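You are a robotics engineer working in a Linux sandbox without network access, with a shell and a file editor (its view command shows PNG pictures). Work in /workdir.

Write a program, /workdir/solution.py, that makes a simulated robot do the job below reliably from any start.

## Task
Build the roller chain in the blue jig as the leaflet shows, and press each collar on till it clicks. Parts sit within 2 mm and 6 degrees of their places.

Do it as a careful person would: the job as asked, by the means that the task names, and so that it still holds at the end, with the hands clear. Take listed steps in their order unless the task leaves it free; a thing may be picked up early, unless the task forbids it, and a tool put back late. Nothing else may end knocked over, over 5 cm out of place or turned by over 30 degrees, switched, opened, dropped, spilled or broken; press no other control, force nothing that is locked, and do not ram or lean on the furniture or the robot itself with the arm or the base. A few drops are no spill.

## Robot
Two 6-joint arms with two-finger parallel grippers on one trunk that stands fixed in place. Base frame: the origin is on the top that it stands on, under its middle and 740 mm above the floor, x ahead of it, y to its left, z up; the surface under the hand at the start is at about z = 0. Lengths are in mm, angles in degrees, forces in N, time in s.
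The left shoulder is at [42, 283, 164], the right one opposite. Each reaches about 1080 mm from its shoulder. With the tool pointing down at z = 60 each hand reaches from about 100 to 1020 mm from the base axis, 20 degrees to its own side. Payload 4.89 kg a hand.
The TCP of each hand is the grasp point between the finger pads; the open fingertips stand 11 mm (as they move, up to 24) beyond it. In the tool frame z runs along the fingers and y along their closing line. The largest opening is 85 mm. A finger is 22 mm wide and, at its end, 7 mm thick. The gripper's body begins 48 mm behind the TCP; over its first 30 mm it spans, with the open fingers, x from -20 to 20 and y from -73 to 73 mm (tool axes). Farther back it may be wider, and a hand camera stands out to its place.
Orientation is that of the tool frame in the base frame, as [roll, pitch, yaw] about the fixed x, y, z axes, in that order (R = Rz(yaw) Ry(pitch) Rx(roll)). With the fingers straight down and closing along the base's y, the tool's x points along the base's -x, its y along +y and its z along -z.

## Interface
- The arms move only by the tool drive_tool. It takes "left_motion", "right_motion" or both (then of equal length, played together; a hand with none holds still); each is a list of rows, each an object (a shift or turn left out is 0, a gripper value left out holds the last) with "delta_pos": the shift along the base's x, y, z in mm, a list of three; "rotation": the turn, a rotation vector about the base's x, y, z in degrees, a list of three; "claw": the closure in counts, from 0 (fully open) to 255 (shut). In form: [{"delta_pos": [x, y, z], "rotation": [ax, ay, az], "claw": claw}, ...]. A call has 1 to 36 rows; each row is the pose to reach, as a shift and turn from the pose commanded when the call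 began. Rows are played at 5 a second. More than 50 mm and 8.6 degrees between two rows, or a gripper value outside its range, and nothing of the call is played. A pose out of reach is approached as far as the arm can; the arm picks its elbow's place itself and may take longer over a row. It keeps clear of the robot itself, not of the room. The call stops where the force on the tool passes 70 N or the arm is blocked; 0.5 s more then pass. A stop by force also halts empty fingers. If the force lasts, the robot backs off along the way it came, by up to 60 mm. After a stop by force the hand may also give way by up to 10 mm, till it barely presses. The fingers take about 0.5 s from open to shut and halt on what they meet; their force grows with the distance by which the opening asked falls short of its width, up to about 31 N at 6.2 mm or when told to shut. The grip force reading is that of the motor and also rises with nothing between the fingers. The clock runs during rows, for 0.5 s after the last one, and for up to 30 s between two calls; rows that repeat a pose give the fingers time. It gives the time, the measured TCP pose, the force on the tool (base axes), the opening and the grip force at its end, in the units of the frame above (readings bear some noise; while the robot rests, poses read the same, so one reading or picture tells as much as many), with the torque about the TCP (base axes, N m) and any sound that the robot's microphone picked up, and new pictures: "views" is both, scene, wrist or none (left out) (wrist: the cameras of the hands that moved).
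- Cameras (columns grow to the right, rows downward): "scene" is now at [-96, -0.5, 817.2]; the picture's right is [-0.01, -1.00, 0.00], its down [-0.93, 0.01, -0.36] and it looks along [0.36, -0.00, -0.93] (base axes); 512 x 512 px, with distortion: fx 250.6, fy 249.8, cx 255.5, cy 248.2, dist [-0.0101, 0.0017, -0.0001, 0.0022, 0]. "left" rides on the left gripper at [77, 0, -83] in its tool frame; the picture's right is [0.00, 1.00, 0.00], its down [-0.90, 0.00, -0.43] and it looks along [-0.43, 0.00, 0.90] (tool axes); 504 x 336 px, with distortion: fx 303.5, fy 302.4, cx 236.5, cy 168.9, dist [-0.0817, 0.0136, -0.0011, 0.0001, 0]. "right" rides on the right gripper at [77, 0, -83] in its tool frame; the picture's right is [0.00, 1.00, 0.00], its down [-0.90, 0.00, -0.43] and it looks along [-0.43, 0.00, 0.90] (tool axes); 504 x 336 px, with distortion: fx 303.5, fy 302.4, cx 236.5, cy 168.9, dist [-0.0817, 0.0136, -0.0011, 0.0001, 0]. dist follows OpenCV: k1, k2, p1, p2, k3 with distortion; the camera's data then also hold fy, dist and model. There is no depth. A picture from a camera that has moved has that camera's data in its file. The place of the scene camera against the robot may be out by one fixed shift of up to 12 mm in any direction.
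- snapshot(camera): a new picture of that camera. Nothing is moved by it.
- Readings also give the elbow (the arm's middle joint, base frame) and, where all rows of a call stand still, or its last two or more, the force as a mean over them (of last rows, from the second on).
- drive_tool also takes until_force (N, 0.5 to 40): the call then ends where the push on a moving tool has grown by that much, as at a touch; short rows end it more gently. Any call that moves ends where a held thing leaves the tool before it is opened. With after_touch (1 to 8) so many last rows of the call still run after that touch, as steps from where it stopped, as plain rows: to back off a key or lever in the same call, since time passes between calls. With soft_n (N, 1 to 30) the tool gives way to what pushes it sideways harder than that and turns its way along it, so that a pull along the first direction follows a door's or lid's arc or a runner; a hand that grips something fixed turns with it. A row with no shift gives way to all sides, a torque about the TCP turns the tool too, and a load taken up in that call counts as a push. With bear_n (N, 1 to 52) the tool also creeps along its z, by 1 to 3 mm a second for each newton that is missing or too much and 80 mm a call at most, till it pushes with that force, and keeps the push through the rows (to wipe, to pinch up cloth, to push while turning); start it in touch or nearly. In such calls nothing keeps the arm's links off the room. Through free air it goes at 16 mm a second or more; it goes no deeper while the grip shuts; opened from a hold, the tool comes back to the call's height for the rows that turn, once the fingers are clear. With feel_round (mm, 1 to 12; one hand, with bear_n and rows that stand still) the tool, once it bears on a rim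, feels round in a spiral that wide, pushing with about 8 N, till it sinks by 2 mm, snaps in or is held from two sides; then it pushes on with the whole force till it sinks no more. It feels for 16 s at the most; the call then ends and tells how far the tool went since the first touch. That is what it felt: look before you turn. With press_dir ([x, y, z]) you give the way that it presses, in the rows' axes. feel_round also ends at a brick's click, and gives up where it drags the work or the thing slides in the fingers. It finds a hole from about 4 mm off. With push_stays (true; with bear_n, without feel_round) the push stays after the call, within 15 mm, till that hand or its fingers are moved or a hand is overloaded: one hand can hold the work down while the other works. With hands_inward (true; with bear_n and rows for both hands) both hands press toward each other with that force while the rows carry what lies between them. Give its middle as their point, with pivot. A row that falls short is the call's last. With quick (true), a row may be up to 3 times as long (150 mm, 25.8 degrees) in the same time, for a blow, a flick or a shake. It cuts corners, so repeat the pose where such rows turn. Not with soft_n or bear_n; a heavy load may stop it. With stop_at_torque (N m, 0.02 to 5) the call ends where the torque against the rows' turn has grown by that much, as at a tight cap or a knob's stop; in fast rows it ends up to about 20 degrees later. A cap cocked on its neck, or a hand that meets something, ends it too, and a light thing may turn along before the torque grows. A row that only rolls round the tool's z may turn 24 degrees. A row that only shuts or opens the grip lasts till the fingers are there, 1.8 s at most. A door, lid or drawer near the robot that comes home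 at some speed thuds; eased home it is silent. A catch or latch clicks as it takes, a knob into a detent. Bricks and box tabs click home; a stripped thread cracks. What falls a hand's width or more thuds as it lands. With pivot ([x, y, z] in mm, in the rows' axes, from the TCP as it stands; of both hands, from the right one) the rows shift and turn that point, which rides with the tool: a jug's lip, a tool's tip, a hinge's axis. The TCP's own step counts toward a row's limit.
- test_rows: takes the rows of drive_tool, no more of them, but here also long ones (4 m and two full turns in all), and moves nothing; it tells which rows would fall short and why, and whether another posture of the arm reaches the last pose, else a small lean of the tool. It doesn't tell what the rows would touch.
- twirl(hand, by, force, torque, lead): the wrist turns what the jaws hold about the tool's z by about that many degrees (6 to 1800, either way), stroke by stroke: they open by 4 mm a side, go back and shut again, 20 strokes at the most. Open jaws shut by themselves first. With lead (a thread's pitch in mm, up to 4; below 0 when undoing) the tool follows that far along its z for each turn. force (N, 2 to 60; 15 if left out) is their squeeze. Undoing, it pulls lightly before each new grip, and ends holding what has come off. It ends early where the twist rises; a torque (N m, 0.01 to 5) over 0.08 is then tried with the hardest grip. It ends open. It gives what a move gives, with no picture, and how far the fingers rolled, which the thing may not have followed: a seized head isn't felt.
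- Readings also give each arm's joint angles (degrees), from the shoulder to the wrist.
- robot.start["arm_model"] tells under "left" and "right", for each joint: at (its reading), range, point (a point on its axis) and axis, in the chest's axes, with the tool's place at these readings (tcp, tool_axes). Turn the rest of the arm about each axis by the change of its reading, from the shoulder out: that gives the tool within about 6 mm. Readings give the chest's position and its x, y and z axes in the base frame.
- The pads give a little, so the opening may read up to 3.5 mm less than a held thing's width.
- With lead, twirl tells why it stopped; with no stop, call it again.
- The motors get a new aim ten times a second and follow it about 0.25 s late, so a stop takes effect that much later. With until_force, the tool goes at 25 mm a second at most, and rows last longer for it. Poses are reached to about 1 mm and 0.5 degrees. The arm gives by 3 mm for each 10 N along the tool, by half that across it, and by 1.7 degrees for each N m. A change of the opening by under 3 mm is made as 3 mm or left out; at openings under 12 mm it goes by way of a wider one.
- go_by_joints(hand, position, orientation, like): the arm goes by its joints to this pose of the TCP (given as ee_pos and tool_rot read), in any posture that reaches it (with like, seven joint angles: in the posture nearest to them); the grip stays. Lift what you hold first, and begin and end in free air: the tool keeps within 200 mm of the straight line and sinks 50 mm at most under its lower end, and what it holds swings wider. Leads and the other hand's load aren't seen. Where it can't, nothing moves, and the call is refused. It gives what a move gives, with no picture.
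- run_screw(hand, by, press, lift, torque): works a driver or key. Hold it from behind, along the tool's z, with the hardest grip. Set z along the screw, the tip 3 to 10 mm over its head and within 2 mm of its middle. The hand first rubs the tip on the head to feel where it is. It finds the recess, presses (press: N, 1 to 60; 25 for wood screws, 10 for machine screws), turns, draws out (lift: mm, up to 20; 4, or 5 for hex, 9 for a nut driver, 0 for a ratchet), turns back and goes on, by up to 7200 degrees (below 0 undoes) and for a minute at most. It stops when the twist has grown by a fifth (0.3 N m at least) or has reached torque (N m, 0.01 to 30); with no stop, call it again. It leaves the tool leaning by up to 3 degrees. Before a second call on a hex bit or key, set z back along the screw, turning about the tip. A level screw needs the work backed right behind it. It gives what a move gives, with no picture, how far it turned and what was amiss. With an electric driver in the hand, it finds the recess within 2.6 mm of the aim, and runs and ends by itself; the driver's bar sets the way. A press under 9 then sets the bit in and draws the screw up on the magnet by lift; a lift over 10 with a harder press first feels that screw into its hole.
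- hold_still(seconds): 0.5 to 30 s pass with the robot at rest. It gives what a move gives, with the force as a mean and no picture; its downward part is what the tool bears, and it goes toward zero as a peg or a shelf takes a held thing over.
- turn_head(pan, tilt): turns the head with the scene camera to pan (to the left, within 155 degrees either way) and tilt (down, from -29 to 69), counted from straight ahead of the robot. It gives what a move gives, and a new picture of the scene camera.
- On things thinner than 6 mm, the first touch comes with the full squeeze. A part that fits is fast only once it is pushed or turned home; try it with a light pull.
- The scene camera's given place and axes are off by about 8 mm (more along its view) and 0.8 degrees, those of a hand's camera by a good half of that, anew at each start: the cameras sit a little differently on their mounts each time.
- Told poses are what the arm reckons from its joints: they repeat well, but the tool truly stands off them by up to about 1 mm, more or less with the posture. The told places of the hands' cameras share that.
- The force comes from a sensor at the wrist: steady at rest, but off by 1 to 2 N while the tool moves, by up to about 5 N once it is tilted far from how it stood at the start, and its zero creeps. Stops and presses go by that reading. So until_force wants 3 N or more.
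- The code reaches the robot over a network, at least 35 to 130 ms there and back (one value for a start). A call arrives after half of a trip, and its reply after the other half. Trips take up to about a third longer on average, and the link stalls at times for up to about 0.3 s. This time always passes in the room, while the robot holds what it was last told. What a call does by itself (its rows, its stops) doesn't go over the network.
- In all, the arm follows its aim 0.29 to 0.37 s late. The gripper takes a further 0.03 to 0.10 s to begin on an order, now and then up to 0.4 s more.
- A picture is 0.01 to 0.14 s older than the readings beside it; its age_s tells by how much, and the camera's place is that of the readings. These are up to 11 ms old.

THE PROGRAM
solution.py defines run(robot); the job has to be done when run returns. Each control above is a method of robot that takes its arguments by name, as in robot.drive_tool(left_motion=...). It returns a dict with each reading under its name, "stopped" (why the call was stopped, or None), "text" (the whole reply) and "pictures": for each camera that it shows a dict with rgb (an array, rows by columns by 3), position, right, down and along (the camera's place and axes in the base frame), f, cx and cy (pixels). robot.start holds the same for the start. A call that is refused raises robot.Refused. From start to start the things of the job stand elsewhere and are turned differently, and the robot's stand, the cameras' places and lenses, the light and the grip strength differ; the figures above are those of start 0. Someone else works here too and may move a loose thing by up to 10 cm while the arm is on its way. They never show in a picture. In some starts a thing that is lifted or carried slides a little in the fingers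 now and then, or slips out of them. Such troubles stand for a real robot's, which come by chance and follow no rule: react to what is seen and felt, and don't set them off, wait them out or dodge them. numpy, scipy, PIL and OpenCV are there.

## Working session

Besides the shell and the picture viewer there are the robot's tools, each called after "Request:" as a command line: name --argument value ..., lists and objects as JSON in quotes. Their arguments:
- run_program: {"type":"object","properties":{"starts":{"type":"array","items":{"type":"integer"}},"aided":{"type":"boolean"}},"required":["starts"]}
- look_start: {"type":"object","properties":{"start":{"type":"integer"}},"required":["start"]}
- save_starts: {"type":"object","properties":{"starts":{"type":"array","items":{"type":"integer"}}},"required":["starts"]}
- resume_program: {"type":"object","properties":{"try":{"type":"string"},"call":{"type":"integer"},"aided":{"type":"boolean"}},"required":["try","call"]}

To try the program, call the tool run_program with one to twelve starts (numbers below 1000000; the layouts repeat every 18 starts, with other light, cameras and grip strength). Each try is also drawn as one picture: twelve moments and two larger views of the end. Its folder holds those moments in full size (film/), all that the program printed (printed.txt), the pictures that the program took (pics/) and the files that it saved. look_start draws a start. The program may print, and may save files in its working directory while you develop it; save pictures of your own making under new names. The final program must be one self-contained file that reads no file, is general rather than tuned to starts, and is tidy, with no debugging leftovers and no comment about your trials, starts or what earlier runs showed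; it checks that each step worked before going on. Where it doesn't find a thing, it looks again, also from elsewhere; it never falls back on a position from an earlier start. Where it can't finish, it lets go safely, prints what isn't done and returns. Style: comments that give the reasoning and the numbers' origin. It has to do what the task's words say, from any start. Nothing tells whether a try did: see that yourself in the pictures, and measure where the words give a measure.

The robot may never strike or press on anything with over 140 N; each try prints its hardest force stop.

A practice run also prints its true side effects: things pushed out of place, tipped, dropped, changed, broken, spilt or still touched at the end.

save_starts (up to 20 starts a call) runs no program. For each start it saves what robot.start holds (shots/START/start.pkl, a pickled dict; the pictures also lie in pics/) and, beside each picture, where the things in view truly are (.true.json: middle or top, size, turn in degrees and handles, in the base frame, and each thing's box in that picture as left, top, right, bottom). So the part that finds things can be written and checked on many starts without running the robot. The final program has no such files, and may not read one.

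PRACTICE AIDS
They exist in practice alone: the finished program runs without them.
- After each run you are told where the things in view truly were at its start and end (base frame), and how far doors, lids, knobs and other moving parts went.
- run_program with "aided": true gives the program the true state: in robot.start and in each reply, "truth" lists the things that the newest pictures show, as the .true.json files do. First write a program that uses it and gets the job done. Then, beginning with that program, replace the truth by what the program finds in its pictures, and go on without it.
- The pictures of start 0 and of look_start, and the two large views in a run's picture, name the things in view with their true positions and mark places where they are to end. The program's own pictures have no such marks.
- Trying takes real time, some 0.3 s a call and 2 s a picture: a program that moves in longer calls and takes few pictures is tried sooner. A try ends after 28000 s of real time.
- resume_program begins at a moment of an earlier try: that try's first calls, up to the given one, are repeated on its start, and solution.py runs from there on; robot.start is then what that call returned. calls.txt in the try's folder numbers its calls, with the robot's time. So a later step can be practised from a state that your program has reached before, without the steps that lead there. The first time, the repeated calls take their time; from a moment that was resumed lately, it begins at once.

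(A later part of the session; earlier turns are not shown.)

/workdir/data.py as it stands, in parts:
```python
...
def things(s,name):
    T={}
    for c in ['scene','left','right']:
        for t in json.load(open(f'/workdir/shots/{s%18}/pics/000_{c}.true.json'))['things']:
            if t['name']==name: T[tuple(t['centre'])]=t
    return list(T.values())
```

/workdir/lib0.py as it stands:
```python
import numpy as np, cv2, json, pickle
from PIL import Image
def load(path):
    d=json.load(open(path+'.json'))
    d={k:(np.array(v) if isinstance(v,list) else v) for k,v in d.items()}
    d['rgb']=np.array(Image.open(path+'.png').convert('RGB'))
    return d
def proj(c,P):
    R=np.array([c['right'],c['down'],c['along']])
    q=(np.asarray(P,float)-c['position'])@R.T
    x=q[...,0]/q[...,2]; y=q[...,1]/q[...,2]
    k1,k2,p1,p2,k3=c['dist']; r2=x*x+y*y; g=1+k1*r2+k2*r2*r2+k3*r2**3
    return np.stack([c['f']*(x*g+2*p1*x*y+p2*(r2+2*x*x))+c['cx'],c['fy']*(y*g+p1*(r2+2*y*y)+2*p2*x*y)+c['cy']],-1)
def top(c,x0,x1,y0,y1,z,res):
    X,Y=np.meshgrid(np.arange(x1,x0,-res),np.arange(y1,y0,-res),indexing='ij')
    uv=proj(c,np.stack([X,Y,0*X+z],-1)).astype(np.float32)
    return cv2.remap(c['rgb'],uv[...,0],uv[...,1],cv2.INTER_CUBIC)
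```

View /workdir/v/a.png

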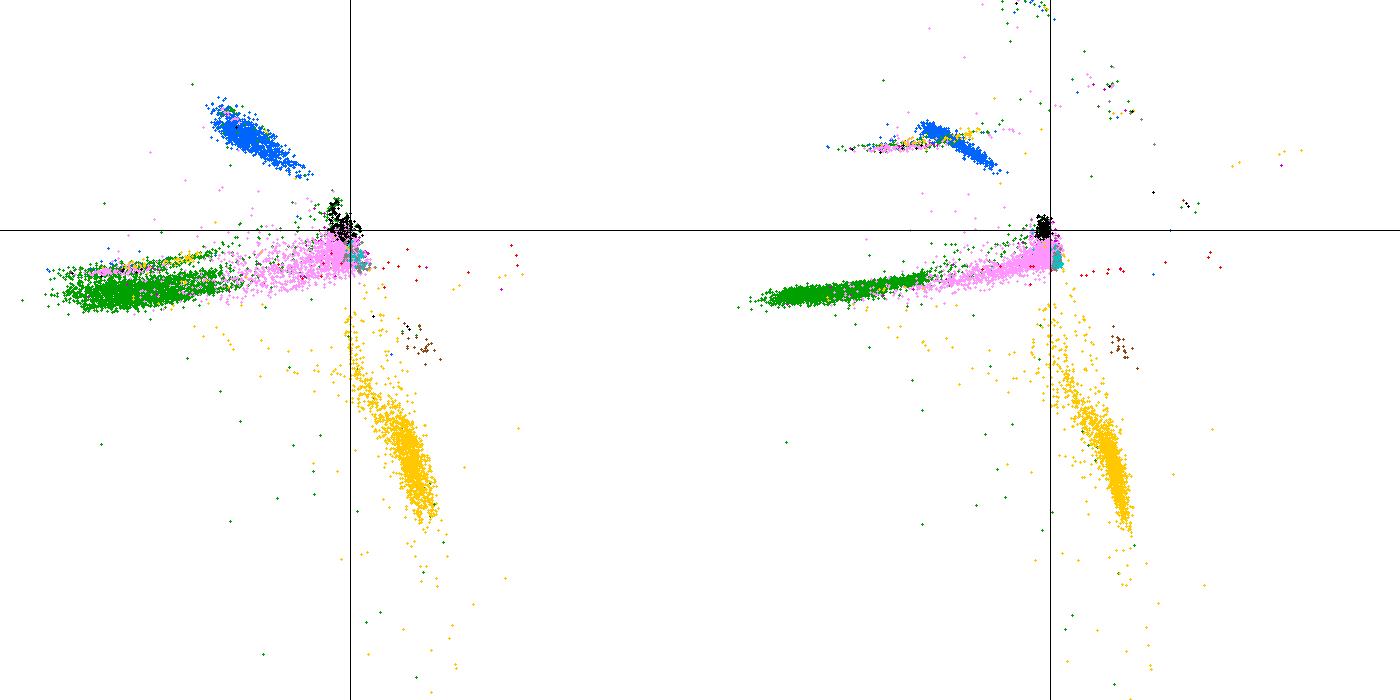

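```bash
cd /workdir; cat > src/a_head.py <<'EOF'
"""Builds the roller chain of the leaflet in the blue jig.

The leaflet's steps: four pins head down into the pockets, two outer plates over pins 1-2 and 3-4,
three roller links (post to pin 1, pins 2-3, pin 4 to post), two more outer plates, four collars.

The holes forgive about 2 mm, while a hand camera's told place is 5 mm out. So each hand first
calibrates its camera on the jig. Parts are then found by their flat top faces (their sides only
mirror the mat), measured again close up, measured in the fingers, set down by feel and checked.
Lengths are in mm, angles in degrees, forces in N.
"""
import math
from dataclasses import dataclass, replace
from functools import cached_property

import cv2
import numpy as np
from scipy import ndimage
from scipy.optimize import least_squares
from scipy.spatial.transform import Rotation

# Sizes, measured with the calibrated hand cameras; the pitch is on the jig's label.
PITCH = 50.0
JIG_HALF = (160.2, 26.0)
JIG_TOP = 14.0
POCKET_RADIUS, POCKET_FLOOR = 7.55, 10.2
WASHER_RADIUS, POST_TOP = 10.0, 32.4
HEAD_RADIUS, HEAD_TOP, SHANK_RADIUS, TIP_RADIUS = 7.0, 3.6, 4.0, 2.6
EYE_RADIUS, HOLE_RADIUS, WAIST = 12.0, 4.55, 8.65
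COLLAR_RADIUS, BORE_RADIUS = 8.5, 4.4
HEIGHT = {"pin": 44.3, "plate": 4.3, "link": 20.3, "collar": 9.0}
REST_TOP, BOARD_TOP, FENCE_TOP = 16.0, 12.0, 42.0
POCKETS = (-75.0, -25.0, 25.0, 75.0)

UP = np.array([0.0, 0.0, 1.0])


def turn(axis, degrees):
    return Rotation.from_rotvec(np.radians(degrees) * np.asarray(axis, float)).as_matrix()


def heading(degrees):
    return np.array([math.cos(math.radians(degrees)), math.sin(math.radians(degrees)), 0.0])


def bearing(vector):
    return math.degrees(math.atan2(vector[1], vector[0]))


def wrap(angle, period=360.0):
    return (angle + period / 2) % period - period / 2


def ramp(values, zero, one):
    return np.clip((values - zero) / (one - zero), 0.0, 1.0)


def gap(a, b):
    """Distance between two places, seen from above."""
    return math.hypot(a[0] - b[0], a[1] - b[1])


EOF
cat > src/b_shapes.py <<'EOF'
# ---------------------------------------------------------------------------------------------
# Shapes. An outline is an array of edge points, each with its tangent: shape (n, 2, 3).
# ---------------------------------------------------------------------------------------------

def arc(x, z, radius, count, start=0.0, span=360.0):
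    angles = np.radians(start + span * (np.arange(count) + 0.5) / count)
    cos, sin, flat = np.cos(angles), np.sin(angles), np.zeros(count)
    return np.stack([np.c_[x + radius * cos, radius * sin, flat + z], np.c_[-sin, cos, flat]], axis=1)


def segment(a, b, count):
    a, b = np.array(a, float), np.array(b, float)
    points = a + (b - a) * (np.arange(count)[:, None] + 0.5) / count
    return np.stack([points, np.tile((b - a) / np.linalg.norm(b - a), (count, 1))], axis=1)


def placed(outline, origin, axes):
    result = outline @ axes.T
    result[:, 0] += origin
    return result


def plate_outline(z):
    """Top face of an outer plate or a roller link: two eyes, and a waist that bows in by 1.8 mm."""
    x = np.linspace(-18, 18, 11)
    bow = 1.8 / 18 ** 2
    pieces = []
    for side in (1, -1):
        pieces.append(arc(side * PITCH / 2, z, EYE_RADIUS, 20, 90 * (1 - side) - 100, 200))
        pieces.append(arc(side * PITCH / 2, z, HOLE_RADIUS, 12))
        pieces.append(np.stack([np.c_[x, side * (WAIST + bow * x * x), 0 * x + z],
                                np.c_[0 * x + 1, side * 2 * bow * x, 0 * x]], axis=1))
    return np.concatenate(pieces)


def jig_rim():
    length, width = JIG_HALF
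    corners = [(-length, -width), (length, -width), (length, width), (-length, width)]
    return np.concatenate([segment((*corners[k - 1], JIG_TOP), (*corners[k], JIG_TOP), 60 if k % 2 else 14)
                           for k in range(4)])


# A part's frame has its origin in the middle of its underside, z up and x along its length.
OUTLINE = {
    "pin": np.concatenate([arc(0, HEAD_TOP, HEAD_RADIUS, 28), arc(0, HEIGHT["pin"], TIP_RADIUS, 16)]),
    "plate": plate_outline(HEIGHT["plate"]),
    "link": plate_outline(HEIGHT["link"]),
    "collar": np.concatenate([arc(0, HEIGHT["collar"], COLLAR_RADIUS, 32),
                              arc(0, HEIGHT["collar"], BORE_RADIUS, 12)]),
}
JIG_RIM = jig_rim()
JIG_MARKS = np.concatenate([arc(x, JIG_TOP, POCKET_RADIUS, 20) for x in POCKETS]
                           + [arc(x, JIG_TOP + HEIGHT["plate"], WASHER_RADIUS, 24) for x in (-125, 125)])


@dataclass(eq=False)
class Part:
    kind: str
    origin: np.ndarray
    axes: np.ndarray
    score: float = 1.0

    @property
    def middle(self):
        return self.origin + self.axes[:, 2] * HEIGHT[self.kind] / 2

    @property
    def lean(self):
        return math.degrees(math.acos(min(1.0, self.axes[2, 2])))

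    @property
    def outline(self):
        return placed(OUTLINE[self.kind], self.origin, self.axes)

    def moved(self, shift, rotation=(0, 0, 0)):
        """The part shifted, and turned about its middle by a rotation vector."""
        axes = turn(rotation, 1.0) @ self.axes
        return replace(self, origin=self.middle + shift - axes[:, 2] * HEIGHT[self.kind] / 2, axes=axes)

    def out_of(self, origin, axes):
        """The part, given in a frame, in that frame's parent."""
        return replace(self, origin=origin + axes @ self.origin, axes=axes @ self.axes)

    def into(self, origin, axes):
        return replace(self, origin=(self.origin - origin) @ axes, axes=axes.T @ self.axes)


def tip_reach(opening):
    """How far the fingertips stand beyond the TCP; found by touching the bench at these openings."""
    return float(np.interp(opening, (18, 32, 52, 68, 85), (24.3, 23.3, 20.5, 16.6, 10.8)))


def finger_boxes(opening):
    """Boxes round one finger in the tool frame, as (half width in x, y from, y to, z from, z to).

    They are the pad, its carrier and the linkage, which reaches the told 73 mm when open.
    """
    tip, inner = tip_reach(opening), opening / 2
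    return [(11, inner, inner + 7.5, tip - 38, tip), (11, inner + 5, inner + 15, tip - 38, tip - 6),
            (16, inner + 3, inner + 33, tip - 60, tip - 37), (20, inner + 3, 73, -80, tip - 56)]


EOF
cat > src/c_picture.py <<'EOF'
# ---------------------------------------------------------------------------------------------
# Pictures, and fitting outlines to their edges
# ---------------------------------------------------------------------------------------------

# Where a hand camera is told to sit in the tool frame, and its right, down and along there.
CAMERA_PLACE = np.array([77.0, 0.0, -83.0])
CAMERA_AXES = np.array([[0.0, 1.0, 0.0], [-0.9026, 0.0, -0.4305], [-0.4305, 0.0, 0.9026]])


class Camera:
    """What the calibration learns of a camera: its mounting error and its colour cast."""

    def __init__(self):
        self.shift, self.rotation, self.cast = np.zeros(3), np.eye(3), np.zeros(2)

    def set_error(self, error):
        self.shift, self.rotation = np.array(error[:3]), turn(error[3:], 1.0)


class Picture:
    def __init__(self, data, camera, tool=None, opening=85.0):
        """tool is the (place, axes) of the hand that carries the camera, if one does."""
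        self.data, self.camera, self.tool, self.opening = data, camera, tool, opening
        self.told_axes = np.array([data["right"], data["down"], data["along"]], float)
        self.smooth = cv2.GaussianBlur(data["rgb"].astype(np.float32), (0, 0), 0.6)

    @property
    def eye(self):
        return self.data["position"] + self.camera.shift @ self.told_axes

    @property
    def axes(self):
        return self.camera.rotation @ self.told_axes

    def pixels(self, points):
        """Projects points with OpenCV's lens model; those far outside the view get -1000."""
        local = (points - self.eye) @ self.axes.T
        depth = np.maximum(local[..., 2], 1e-3)
        x, y = local[..., 0] / depth, local[..., 1] / depth
        k1, k2, p1, p2, k3 = self.data["dist"]
        r2 = x * x + y * y
        radial = 1 + r2 * (k1 + r2 * (k2 + r2 * k3))
        column = self.data["f"] * (x * radial + 2 * p1 * x * y + p2 * (r2 + 2 * x * x)) + self.data["cx"]
        row = self.data["fy"] * (y * radial + p1 * (r2 + 2 * y * y) + 2 * p2 * x * y) + self.data["cy"]
        return np.where(r2[..., None] < 4, np.stack([column, row], -1), -1000.0)

    def shows(self, points, border=3):
        """Whether points are inside the picture and not behind the hand's own fingers."""
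        pixels = self.pixels(points)
        rows, columns = self.smooth.shape[:2]
        shown = ((pixels >= border) & (pixels < (columns - border, rows - border))).all(-1)
        if self.tool is not None:
            place, axes = self.tool
            eye, rays = (self.eye - place) @ axes, (points - self.eye) @ axes + 1e-9
            for half, y0, y1, z0, z1 in finger_boxes(self.opening):
                for side in (1, -1):
                    a = ((-half, side * y0, z0) - eye) / rays
                    b = ((half, side * y1, z1) - eye) / rays
                    enters, leaves = np.minimum(a, b).max(-1), np.maximum(a, b).min(-1)
                    shown &= (enters > leaves) | (enters > 0.99)
        return shown

    def sample(self, image, pixels, mode=cv2.INTER_LINEAR):
        return cv2.remap(image, pixels.astype(np.float32), None, mode, borderMode=cv2.BORDER_REPLICATE)

    def at(self, image, points):
        return self.sample(image, self.pixels(points)[None])[0]

    @cached_property
    def chroma(self):
        """Log ratios red/green and blue/green, which don't depend on how bright the light is."""
        logs = np.log(self.smooth + 6)
        return np.stack([logs[..., 0] - logs[..., 1], logs[..., 2] - logs[..., 1]], -1)

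    def colour(self, name):
        """How much each pixel, from 0 to 1, has that colour.

        Measured chromas: mat (-0.66, -0.2), up to (-0.35, -0.15) in glare; jig (-0.35, 0.31);
        steel and white things (0, -0.05); wood (0.23, -0.39); brass (0.2, -0.75); fence (0.5, -0.1).
        """
        red, blue = np.moveaxis(self.chroma - self.camera.cast.astype(np.float32), -1, 0)
        if name == "mat":
            return ramp(red, -0.2, -0.32) * ramp(blue, 0.06, -0.02) * ramp(blue, -0.55, -0.4)
        if name == "blue":
            return ramp(blue, 0.08, 0.2) * ramp(red, -0.05, -0.15)
        if name == "grey":
            return ramp(red, -0.42, -0.14) * ramp(red, 0.2, 0.1) * ramp(blue, 0.2, 0.1) * ramp(blue, -0.32, -0.2)
        if name == "brass":
            # Where it glints, the red and green channels clip and the blue ratio shrinks.
            glint = ramp(self.smooth[..., 0], 225, 250)
            return ramp(blue - 0.3 * glint, -0.42, -0.6) * ramp(red, -0.2, -0.02) * ramp(self.smooth[..., 0], 45, 75)
        if name == "wood":
            return ramp(red, 0.08, 0.16) * ramp(blue, -0.18, -0.28) * ramp(blue, -0.65, -0.55)
        return ramp(red, 0.22, 0.32) * ramp(blue, -0.28, -0.2)

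    def edges(self, outline, reach, image=None):
        """Looks across an outline, up to reach pixels, for the strongest change of colour.

        Gives the edge pixels, the outline's normals there and the edges' strengths (0 if unseen).
        """
        image = self.smooth if image is None else image
        pixels = self.pixels(outline[:, 0])
        along = self.pixels(outline[:, 0] + 0.1 * outline[:, 1]) - pixels
        along /= np.linalg.norm(along, axis=1, keepdims=True) + 1e-9
        normals = along[:, ::-1] * (1, -1)
        steps = np.arange(-reach - 0.5, reach + 0.51, 0.25)
        line = pixels[:, None] + normals[:, None] * steps[None, :, None]
        profile = sum(self.sample(image, line + k * along[:, None], cv2.INTER_CUBIC) for k in (-0.7, 0, 0.7)) / 3
        slope = np.linalg.norm(np.atleast_3d(profile[:, 4:] - profile[:, :-4]), axis=2)
        before, here, after, steps = slope[:, :-2], slope[:, 1:-1], slope[:, 2:], steps[3:-3]
        peaks = np.where((here >= before) & (here > after), here, 0)
        best = np.arange(len(outline)), np.argmax(peaks * np.exp(-0.7 * (steps / reach) ** 2), axis=1)
        curve = np.minimum(before[best] - 2 * here[best] + after[best], -1e-6)
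        offsets = steps[best[1]] + 0.25 * np.clip(0.5 * (before[best] - after[best]) / curve, -1, 1)
        return pixels + normals * offsets[:, None], normals, peaks[best] * self.shows(outline[:, 0])

    def support(self, outline):
        """The share of an outline's shown points that have an edge within a pixel."""
        found, _, strength = self.edges(outline, 2.5)
        miss = np.linalg.norm(found - self.pixels(outline[:, 0]), axis=1)
        shown = self.shows(outline[:, 0]).sum()
        return float((ramp(strength, 3, 9) * ramp(miss, 1.4, 0.7)).sum() / max(shown, len(outline) / 2))


def fit(pictures, outline_of, start, spread, reaches, images=None):
    """Moves the parameters of outline_of(parameters) until it lies on the pictures' edges.

    spread says how far each parameter may be expected to stray from its start. Edges are sought
    anew in each round, with shorter reach; the Cauchy loss disregards those of other things.
    """
    start = np.array(start, float)
    values = start.copy()
    for reach in reaches:
        outline = outline_of(values)
        found = [picture.edges(outline, reach, image)
                 for picture, image in zip(pictures, images or [None] * len(pictures))]
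        weights = [ramp(strength, 3, 12) for _, _, strength in found]
        scale = max(0.4, reach / 5)
        for _ in range(4):
            def misses(trial):
                points = outline_of(trial)[:, 0]
                return np.concatenate([((picture.pixels(points) - pixels) * normals).sum(1)
                                       for picture, (pixels, normals, _) in zip(pictures, found)])
            miss = misses(values)
            slopes = np.stack([(misses(values + 0.01 * step) - miss) / 0.01 for step in np.eye(len(values))], 1)
            weight = np.concatenate(weights) / (scale ** 2 + miss ** 2)
            prior = 1 / np.square(spread)
            values -= np.linalg.solve(slopes.T @ (slopes * weight[:, None]) + np.diag(prior),
                                      slopes.T @ (weight * miss) + prior * (values - start))
    outline_of(values)
    return values


def fit_part(pictures, part, spread, reaches=(3, 2, 1.5), axes=np.eye(3)):
    """The part where the pictures show it; spread is for its shift and its turn along axes."""
    def trial(values):
        return part.moved(axes @ values[:3], axes @ values[3:])

    shown = visible_outline(pictures[-1], part)
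    found = trial(fit(pictures, lambda values: trial(values).outline[shown], np.zeros(6),
                      np.maximum(spread, 1e-3), reaches))
    found.score = min(picture.support(found.outline[visible_outline(picture, found)]) for picture in pictures)
    return found


def visible_outline(picture, part):
    """Which points of its outline the part doesn't hide itself: a pin's shank covers some of its head."""
    points = OUTLINE[part.kind][:, 0]
    if part.kind != "pin":
        return np.ones(len(points), bool)
    eye = (picture.eye - part.origin) @ part.axes
    rays = eye - points
    upto = (HEIGHT["pin"] - points[:, 2]) / rays[:, 2]
    nearest = np.clip(-(points[:, :2] * rays[:, :2]).sum(1) / (rays[:, :2] ** 2).sum(1), 0, np.maximum(upto, 0))
    passes = np.linalg.norm(points[:, :2] + nearest[:, None] * rays[:, :2], axis=1)
    return (points[:, 2] > HEAD_TOP) | (passes > SHANK_RADIUS + 0.6)


EOF
cat > src/d_find.py <<'EOF'
# ---------------------------------------------------------------------------------------------
# Finding the jig and the parts
# ---------------------------------------------------------------------------------------------

def grid_points(xs, ys, z):
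    x, y = np.meshgrid(xs, ys, indexing="ij")
    return np.stack([x, y, np.full_like(x, z)], -1)


def find_jig(picture, low, high):
    """The middle and axes of the longest blue bar between two corners, or None."""
    points = grid_points(np.arange(low[0], high[0], 2.0), np.arange(low[1], high[1], 2.0), JIG_TOP)
    blue = (picture.sample(picture.colour("blue"), picture.pixels(points)) > 0.5) & picture.shows(points)
    labels, count = ndimage.label(ndimage.binary_closing(blue, iterations=3))
    best, least = None, 0.35
    for label in 1 + np.argsort(np.bincount(labels.ravel(), minlength=2)[1:])[::-1][:min(count, 8)]:
        middle, sides, angle = cv2.minAreaRect(points[labels == label][:, :2].astype(np.float32))
        # A side face adds up to 10 mm to the width, hence the looser measure across.
        wrong = abs(max(sides) / (2 * JIG_HALF[0]) - 1) + 0.4 * abs(min(sides) / (2 * JIG_HALF[1]) - 1)
        if wrong < least:
            yaw = wrap(angle + (90 if sides[1] > sides[0] else 0) - 90, 180) + 90
            best, least = (np.array([*middle, 0.0]), turn(UP, yaw)), wrong
    return best


def calibrate(pictures, jig):
    """Fits the camera's mounting error and the jig's place to pictures of the jig from one hand.

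    Gives the jig as this arm reckons it, and how well the worst picture agrees.
    """
    camera = pictures[0].camera

    def jig_at(values):
        return np.array([values[0], values[1], 0.0]), turn(UP, values[2])

    def outline_of(outline):
        def trial(values):
            camera.set_error(values[3:])
            return placed(outline, *jig_at(values))
        return trial

    # The told camera places can be 30 pixels out, so first match the blue patch alone.
    spread = np.array([10, 10, 2, 5, 5, 5, 0.5, 0.5, 0.5])
    values = np.r_[jig[0][:2], bearing(jig[1][:, 0]), np.zeros(6)]
    patches = [cv2.GaussianBlur(100 * picture.colour("blue"), (0, 0), 1.0) for picture in pictures]
    values = fit(pictures, outline_of(JIG_RIM), values, spread, (45, 30, 20, 12, 8), patches)
    values = fit(pictures, outline_of(JIG_RIM), values, spread, (8, 5))
    whole = np.concatenate([JIG_RIM, JIG_MARKS])
    values = fit(pictures, outline_of(whole), values, spread, (4, 3, 2, 2))
    face = placed(np.concatenate([segment((-140, y, JIG_TOP), (140, y, JIG_TOP), 30) for y in (-18, 18)]),
                  *jig_at(values))[:, 0]
    seen = np.concatenate([picture.at(picture.chroma, face)[picture.shows(face)] for picture in pictures])
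    camera.cast = np.median(seen, axis=0) - (-0.35, 0.31)
    rim = placed(JIG_RIM, *jig_at(values))
    return jig_at(values), min(picture.support(rim[picture.shows(rim[:, 0])]) for picture in pictures)


class Plan:
    """A picture laid out flat on the bench, to be searched for round edges and faces.

    A level plane at another height shows as this plan scaled about the point under the camera.
    """

    def __init__(self, picture):
        self.picture, self.eye = picture, picture.eye
        self.step = self.eye[2] / 380  # a little finer than the pixels
        centre = self.eye - picture.axes[2] * self.eye[2] / picture.axes[2, 2]
        offsets = np.arange(-430, 430) * self.step
        self.points = grid_points(centre[0] + offsets, centre[1] + offsets, 0.0)
        self.pixels = picture.pixels(self.points)
        coarse = picture.shows(self.points[2::4, 2::4]).astype(np.uint8)
        self.shown = cv2.erode(cv2.resize(coarse, self.pixels.shape[:2], interpolation=cv2.INTER_NEAREST),
                               np.ones((7, 7), np.uint8)).astype(np.float32)
        flat = cv2.GaussianBlur(picture.sample(np.log(picture.smooth + 20), self.pixels), (0, 0), 0.7)
        down, across = np.gradient(flat, axis=(0, 1))
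        xx, yy, xy = (down * down).sum(2), (across * across).sum(2), (down * across).sum(2)
        # An edge's direction as a doubled angle, so that light on dark counts like dark on light.
        weight = self.shown / (xx + yy + 0.05 ** 2)
        self.direction = ((xx - yy) * weight, 2 * xy * weight)

    def colour(self, name):
        return self.picture.sample(self.picture.colour(name), self.pixels) * self.shown

    def scale(self, z):
        return self.eye[2] / (self.eye[2] - z)

    def lifted(self, image, z):
        """An image of the plan, moved so that each cell tells of the point at height z over it."""
        scale = self.scale(z)
        under = (self.eye[:2] - self.points[0, 0, :2]) / self.step
        matrix = np.array([[scale, 0, under[1] * (1 - scale)], [0, scale, under[0] * (1 - scale)]])
        return cv2.warpAffine(image, matrix, image.shape, flags=cv2.INTER_LINEAR | cv2.WARP_INVERSE_MAP)

    def offsets(self, z, radius):
        size = self.step / self.scale(z)
        half = int(radius / size) + 3
        return *(np.mgrid[-half:half + 1, -half:half + 1] * size), size

    def ring(self, z, radius):
        """How much of a circle at that height is lined with edges."""
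        x, y, size = self.offsets(z, radius)
        r2 = x * x + y * y + 1e-9
        weight = np.exp(-0.5 * ((np.sqrt(r2) - radius) / (0.7 * size)) ** 2)
        weight /= weight.sum()
        kernels = ((x * x - y * y) / r2 * weight, 2 * x * y / r2 * weight)
        return self.lifted(sum(cv2.filter2D(field, -1, kernel) for field, kernel in zip(self.direction, kernels)), z)

    def face(self, image, z, inner, outer):
        """The mean of an image over a flat ring at that height."""
        x, y, size = self.offsets(z, outer)
        r = np.hypot(x, y)
        kernel = ramp(r, outer + size / 2, outer - size / 2) * ramp(r + size * (inner == 0), inner - size / 2, inner + size / 2)
        return self.lifted(cv2.filter2D(image, -1, kernel / kernel.sum()), z)

    def peaks(self, score, least, apart, most=16):
        """The places, best first, where score is the greatest of its surroundings."""
        size = 2 * int(apart / self.step) + 1
        cells = np.argwhere((score >= least) & (score == cv2.dilate(score, np.ones((size, size), np.uint8))))
        cells = sorted(map(tuple, cells), key=lambda cell: -score[cell])[:most]
        return [(self.points[cell].copy(), float(score[cell])) for cell in cells]


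LEVEL = np.array([3, 3, 0, 0, 0, 0.0])  # spread of a fit that only slides a round part over its support


def find_pins(plan):
    """Standing pins: a steel rim on the mat and a small steel disc straight over it."""
    grey, top = plan.colour("grey"), HEIGHT["pin"]
    head = plan.ring(HEAD_TOP, HEAD_RADIUS).clip(0) * plan.face(grey, HEAD_TOP, 4.5, 6.5)
    tip = plan.ring(top, TIP_RADIUS).clip(0) * plan.face(grey, top, 0, 1.8)
    on_mat = ramp(plan.face(plan.colour("mat"), 0, 9.5, 13), 0.1, 0.3)
    pins = []
    for place, score in plan.peaks(np.sqrt(head * (tip + 0.1)) * on_mat, 0.22, 12):
        pin = fit_part([plan.picture], Part("pin", place, np.eye(3)), LEVEL, (2, 1.5))
        pins.append(replace(pin, score=pin.score * min(1.0, score / 0.45)))
    return pins


def find_plates(plan, floor):
    """Outer plates and roller links: two steel eyes a pitch apart, with steel between them."""
    picture, grey, wood = plan.picture, plan.colour("grey"), plan.picture.colour("wood")
    top = floor + HEIGHT["plate"]
    eye = (plan.ring(top, HOLE_RADIUS) + plan.ring(top, EYE_RADIUS)).clip(0) * plan.face(grey, top, 6, 10.5) ** 2
    eyes = [place for place, _ in plan.peaks(eye, 0.4, 10, 30)]
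    parts = []
    for k, a in enumerate(eyes):
        for b in eyes[:k]:
            if abs(gap(a, b) - PITCH) > 3.5:
                continue
            part = Part("plate", (a + b) / 2 + floor * UP, turn(UP, bearing(b - a)))
            face = placed(segment((-16, 0, HEIGHT["plate"]), (16, 0, HEIGHT["plate"]), 9), part.origin, part.axes)
            if picture.at(picture.colour("grey"), face[:, 0]).mean() < 0.7:
                continue
            part = fit_part([picture], part, (3, 3, 0, 0, 0, 5))
            # A link's top is as high as that of a plate on the rest, but it has no wood beside it.
            beside = placed(np.concatenate([segment((-20, y, 0), (20, y, 0), 9) for y in (-19, 19)]), part.origin, part.axes)
            if floor == REST_TOP and picture.at(wood, beside[:, 0]).mean() < 0.25:
                part = replace(part, kind="link", origin=part.origin - floor * UP)
            parts.append(part)
    return parts


def find_brass(plan):
    """Rough places of collars, whichever way they lie: small patches of brass."""
    brass, z = plan.colour("brass"), 13.0
    score = plan.face(brass, z, 0, 8.5) - plan.face(brass + 0.5 * plan.colour("wood"), z, 13, 17)
    return [Part("collar", place + (z - HEIGHT["collar"]) * UP, np.eye(3), min(1.0, value / 0.5))
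            for place, value in plan.peaks(score, 0.25, 14)]


EOF
cat > off.py <<'EOF'
import glob,json,pickle,numpy as np,cv2,sys,time
from PIL import Image, ImageDraw
import lib0,data
src=''.join(open(f).read() for f in sorted(glob.glob('/workdir/src/[a-z]_*.py')) if not f.endswith('z_dev.py'))
exec(compile(src,'sol','exec'),globals())
np.set_printoptions(precision=2,suppress=True,linewidth=160)
def tool_of(d):
    A=np.array([d['right'],d['down'],d['along']]); R=A.T@CAMERA_AXES
    return d['position']-R@CAMERA_PLACE,R
def pic(path,cam,opening=85.):
    d=lib0.load(path[:-4] if path.endswith('.png') else path); return Picture(d,cam,None if 'scene' in path else tool_of(d),opening)
def draw(p,parts,sc=2,col=None):
    im=cv2.resize(p.data['rgb'],None,fx=sc,fy=sc,interpolation=cv2.INTER_CUBIC)
    for q in parts:
        O=q.outline if hasattr(q,'outline') else q
        U=(p.pixels(O[:,0])+.5)*sc-.5
        for u in U:
            if 0<=u[0]<im.shape[1]-1 and 0<=u[1]<im.shape[0]-1: im[int(round(u[1])),int(round(u[0]))]=col or (255,0,0)
        if hasattr(q,'kind'): cv2.putText(im,f'{q.kind[:3]} {q.score:.2f}',(int(U[:,0].max()),int(U[:,1].mean())),0,.4,(255,255,0))
    return im
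def sheet(ims,cols,out='/workdir/v/a.png'):
    h=max(i.shape[0] for i in ims); w=max(i.shape[1] for i in ims); W=Image.new('RGB',(w*cols,h*((len(ims)+cols-1)//cols)))
    for k,i in enumerate(ims): W.paste(Image.fromarray(np.ascontiguousarray(i)),(k%cols*w,k//cols*h))
    W.save(out)
EOF
cat > t.py <<'EOF'
from off import *
out={}
for s in (19,20,21,23,24,25,26,27,29,31,32,35):
    F=sorted(glob.glob(f'runs/006_start{s}/pics/*.png'))
    sc=pic([f for f in F if 'scene' in f][1],Camera())
    jig=find_jig(sc,(50,-600),(600,400))
    P=[]
    for h in('right','left'):
        cam=Camera(); ps=[pic(f,cam) for f in F if h in f and '000_' not in f]
        t=time.time(); j,q=calibrate(ps[:4]+([ps[5]] if h=='left' else []),jig)
        print(s,h,jig[0][:2].round(),j[0][:2],round(bearing(j[1][:,0]),2),cam.shift,cam.cast,round(q,2),round(time.time()-t,1))
        P+=ps
    out[s]=(P,j)
pickle.dump({s:([(p.data,p.camera.__dict__,p.tool) for p in P],j) for s,(P,j) in out.items()},open('survey.pkl','wb'))
EOF
python3 t.py
```

```text
19 right [267. -47.] [264.67 -39.66] 89.97 [-1.76 -4.62  2.5 ] [ 0.06 -0.04] 0.99 0.2
19 left [267. -47.] [264.82 -39.91] 90.06 [-5.86  3.82  7.24] [ 0.03 -0.04] 0.99 0.2
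20 right [267. -33.] [265.96 -38.99] 90.4 [-1.56  0.7  -3.34] [-0.04  0.02] 0.98 0.2
20 left [267. -33.] [264.82 -40.06] 89.92 [-3.36 -1.94  9.04] [ 0.01 -0.01] 0.96 0.2
21 right [ 278. -132.] [ 265.34 -139.91] 90.52 [ 1.45 -5.25 -0.21] [-0.03  0.08] 0.96 0.2
21 left [ 278. -132.] [ 265.03 -140.11] 89.93 [1.   2.68 5.42] [-0.03  0.06] 0.97 0.2
23 right [ 263. -143.] [ 264.38 -140.41] 89.99 [ 1.95 -4.25 -4.05] [-0.01  0.03] 0.99 0.2
23 left [ 263. -143.] [ 264.4 -139.8] 90.12 [ 4.96 -3.71 -4.34] [-0.01  0.01] 0.99 0.2
24 right [263. -95.] [264.62 -89.94] 90.1 [-1.31 -2.61 -0.74] [-0.02  0.07] 0.99 0.1
24 left [263. -95.] [265.18 -89.99] 90.0 [ 0.87  6.12 -0.28] [-0.02  0.07] 0.97 0.2
25 right [268. -33.] [263.27 -39.7 ] 88.96 [ 2.04 -3.34 -4.41] [ 0.03 -0.  ] 0.99 0.1
25 left [268. -33.] [264.3  -39.71] 90.09 [ 0.32 -0.07  3.81] [ 0.05 -0.01] 0.96 0.2
26 right [258. -59.] [265.07 -40.84] 90.28 [ 1.44 -5.92 -5.12] [ 0.01 -0.03] 0.99 0.1
26 left [258. -59.] [264.67 -40.69] 89.99 [-3.26  4.06 -2.91] [ 0.01 -0.02] 0.98 0.2
27 right [259. -36.] [265.23 -39.43] 90.11 [-2.22 -2.48 -2.63] [-0.01 -0.02] 0.96 0.1
27 left [259. -36.] [264.61 -39.76] 90.19 [-0.91  4.17 -5.24] [-0.03  0.01] 0.92 0.2
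29 right [ 258. -245.] [ 265.49 -239.56] 91.48 [-8.15  0.25 -3.85] [-0. -0.] 0.96 0.1
29 left [ 258. -245.] [ 265.41 -239.99] 90.02 [ 1.46 -1.59  1.67] [-0.01  0.02] 0.95 0.2
31 right [222. -34.] [215.58 -40.38] 91.27 [-2.72  1.14  1.16] [0.01 0.02] 0.95 0.1
31 left [222. -34.] [215.06 -40.21] 89.88 [ 4.41 -3.48 -6.77] [0.03 0.  ] 0.92 0.2
32 right [252. -33.] [266.31 -39.89] 90.51 [2.06 2.11 8.93] [0.02 0.01] 0.99 0.1
32 left [252. -33.] [265.09 -39.82] 90.1 [-1.7   4.15 -5.82] [0.01 0.04] 0.99 0.2
35 right [266. -54.] [264.55 -40.01] 90.08 [-1.41 -3.78 -5.45] [ 0.02 -0.03] 0.99 0.1
35 left [266. -54.] [264.47 -40.09] 90.02 [ 3.12  1.24 -7.71] [ 0.02 -0.04] 0.92 0.2
```

```bash
cd /workdir; ls; ls src runs; cat src/a_head.py src/b_shapes.py
```

```text
cal1.py
cal_left.npy
cal_right.npy
data.py
lib0.py
lib1.py
meas.py
mech.py
mont.py
off.py
pics
runs
shots
solution.py
src
start0
stats.pkl
survey.pkl
t.py
t2.py
v
runs:
002_start0
003_start0
004_start0
005_start0
006_start19
006_start20
006_start21
006_start23
006_start24
006_start25
006_start26
006_start27
006_start29
006_start31
006_start32
006_start35

src:
a_head.py
b_shapes.py
c_picture.py
collect.py
d_find.py
"""Builds the roller chain of the leaflet in the blue jig.

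The leaflet's steps: four pins head down into the pockets, two outer plates over pins 1-2 and 3-4,
three roller links (post to pin 1, pins 2-3, pin 4 to post), two more outer plates, four collars.

The holes forgive about 2 mm, while a hand camera's told place is 5 mm out. So each hand first
calibrates its camera on the jig. Parts are then found by their flat top faces (their sides only
mirror the mat), measured again close up, measured in the fingers, set down by feel and checked.
Lengths are in mm, angles in degrees, forces in N.
"""
import math
from dataclasses import dataclass, replace
from functools import cached_property

import cv2
import numpy as np
from scipy import ndimage
from scipy.optimize import least_squares
from scipy.spatial.transform import Rotation

# Sizes, measured with the calibrated hand cameras; the pitch is on the jig's label.
PITCH = 50.0
JIG_HALF = (160.2, 26.0)
JIG_TOP = 14.0
POCKET_RADIUS, POCKET_FLOOR = 7.55, 10.2
WASHER_RADIUS, POST_TOP = 10.0, 32.4
HEAD_RADIUS, HEAD_TOP, SHANK_RADIUS, TIP_RADIUS = 7.0, 3.6, 4.0, 2.6
EYE_RADIUS, HOLE_RADIUS, WAIST = 12.0, 4.55, 8.65
COLLAR_RADIUS, BORE_RADIUS = 8.5, 4.4
HEIGHT = {"pin": 44.3, "plate": 4.3, "link": 20.3, "collar": 9.0}
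REST_TOP, BOARD_TOP, FENCE_TOP = 16.0, 12.0, 42.0
POCKETS = (-75.0, -25.0, 25.0, 75.0)

UP = np.array([0.0, 0.0, 1.0])


def turn(axis, degrees):
    return Rotation.from_rotvec(np.radians(degrees) * np.asarray(axis, float)).as_matrix()


def heading(degrees):
    return np.array([math.cos(math.radians(degrees)), math.sin(math.radians(degrees)), 0.0])


def bearing(vector):
    return math.degrees(math.atan2(vector[1], vector[0]))


def wrap(angle, period=360.0):
    return (angle + period / 2) % period - period / 2


def ramp(values, zero, one):
    return np.clip((values - zero) / (one - zero), 0.0, 1.0)


def gap(a, b):
    """Distance between two places, seen from above."""
    return math.hypot(a[0] - b[0], a[1] - b[1])


# ---------------------------------------------------------------------------------------------
# Shapes. An outline is an array of edge points, each with its tangent: shape (n, 2, 3).
# ---------------------------------------------------------------------------------------------

def arc(x, z, radius, count, start=0.0, span=360.0):
    angles = np.radians(start + span * (np.arange(count) + 0.5) / count)
    cos, sin, flat = np.cos(angles), np.sin(angles), np.zeros(count)
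    return np.stack([np.c_[x + radius * cos, radius * sin, flat + z], np.c_[-sin, cos, flat]], axis=1)


def segment(a, b, count):
    a, b = np.array(a, float), np.array(b, float)
    points = a + (b - a) * (np.arange(count)[:, None] + 0.5) / count
    return np.stack([points, np.tile((b - a) / np.linalg.norm(b - a), (count, 1))], axis=1)


def placed(outline, origin, axes):
    result = outline @ axes.T
    result[:, 0] += origin
    return result


def plate_outline(z):
    """Top face of an outer plate or a roller link: two eyes, and a waist that bows in by 1.8 mm."""
    x = np.linspace(-18, 18, 11)
    bow = 1.8 / 18 ** 2
    pieces = []
    for side in (1, -1):
        pieces.append(arc(side * PITCH / 2, z, EYE_RADIUS, 20, 90 * (1 - side) - 100, 200))
        pieces.append(arc(side * PITCH / 2, z, HOLE_RADIUS, 12))
        pieces.append(np.stack([np.c_[x, side * (WAIST + bow * x * x), 0 * x + z],
                                np.c_[0 * x + 1, side * 2 * bow * x, 0 * x]], axis=1))
    return np.concatenate(pieces)


def jig_rim():
    length, width = JIG_HALF
    corners = [(-length, -width), (length, -width), (length, width), (-length, width)]
    return np.concatenate([segment((*corners[k - 1], JIG_TOP), (*corners[k], JIG_TOP), 60 if k % 2 else 14)
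                           for k in range(4)])


# A part's frame has its origin in the middle of its underside, z up and x along its length.
OUTLINE = {
    "pin": np.concatenate([arc(0, HEAD_TOP, HEAD_RADIUS, 28), arc(0, HEIGHT["pin"], TIP_RADIUS, 16)]),
    "plate": plate_outline(HEIGHT["plate"]),
    "link": plate_outline(HEIGHT["link"]),
    "collar": np.concatenate([arc(0, HEIGHT["collar"], COLLAR_RADIUS, 32),
                              arc(0, HEIGHT["collar"], BORE_RADIUS, 12)]),
}
JIG_RIM = jig_rim()
JIG_MARKS = np.concatenate([arc(x, JIG_TOP, POCKET_RADIUS, 20) for x in POCKETS]
                           + [arc(x, JIG_TOP + HEIGHT["plate"], WASHER_RADIUS, 24) for x in (-125, 125)])


@dataclass(eq=False)
class Part:
    kind: str
    origin: np.ndarray
    axes: np.ndarray
    score: float = 1.0

    @property
    def middle(self):
        return self.origin + self.axes[:, 2] * HEIGHT[self.kind] / 2

    @property
    def lean(self):
        return math.degrees(math.acos(min(1.0, self.axes[2, 2])))

    @property
    def outline(self):
        return placed(OUTLINE[self.kind], self.origin, self.axes)

    def moved(self, shift, rotation=(0, 0, 0)):
        """The part shifted, and turned about its middle by a rotation vector."""
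        axes = turn(rotation, 1.0) @ self.axes
        return replace(self, origin=self.middle + shift - axes[:, 2] * HEIGHT[self.kind] / 2, axes=axes)

    def out_of(self, origin, axes):
        """The part, given in a frame, in that frame's parent."""
        return replace(self, origin=origin + axes @ self.origin, axes=axes @ self.axes)

    def into(self, origin, axes):
        return replace(self, origin=(self.origin - origin) @ axes, axes=axes.T @ self.axes)


def tip_reach(opening):
    """How far the fingertips stand beyond the TCP; found by touching the bench at these openings."""
    return float(np.interp(opening, (18, 32, 52, 68, 85), (24.3, 23.3, 20.5, 16.6, 10.8)))


def finger_boxes(opening):
    """Boxes round one finger in the tool frame, as (half width in x, y from, y to, z from, z to).

    They are the pad, its carrier and the linkage, which reaches the told 73 mm when open.
    """
    tip, inner = tip_reach(opening), opening / 2
    return [(11, inner, inner + 7.5, tip - 38, tip), (11, inner + 5, inner + 15, tip - 38, tip - 6),
            (16, inner + 3, inner + 33, tip - 60, tip - 37), (20, inner + 3, 73, -80, tip - 56)]
```

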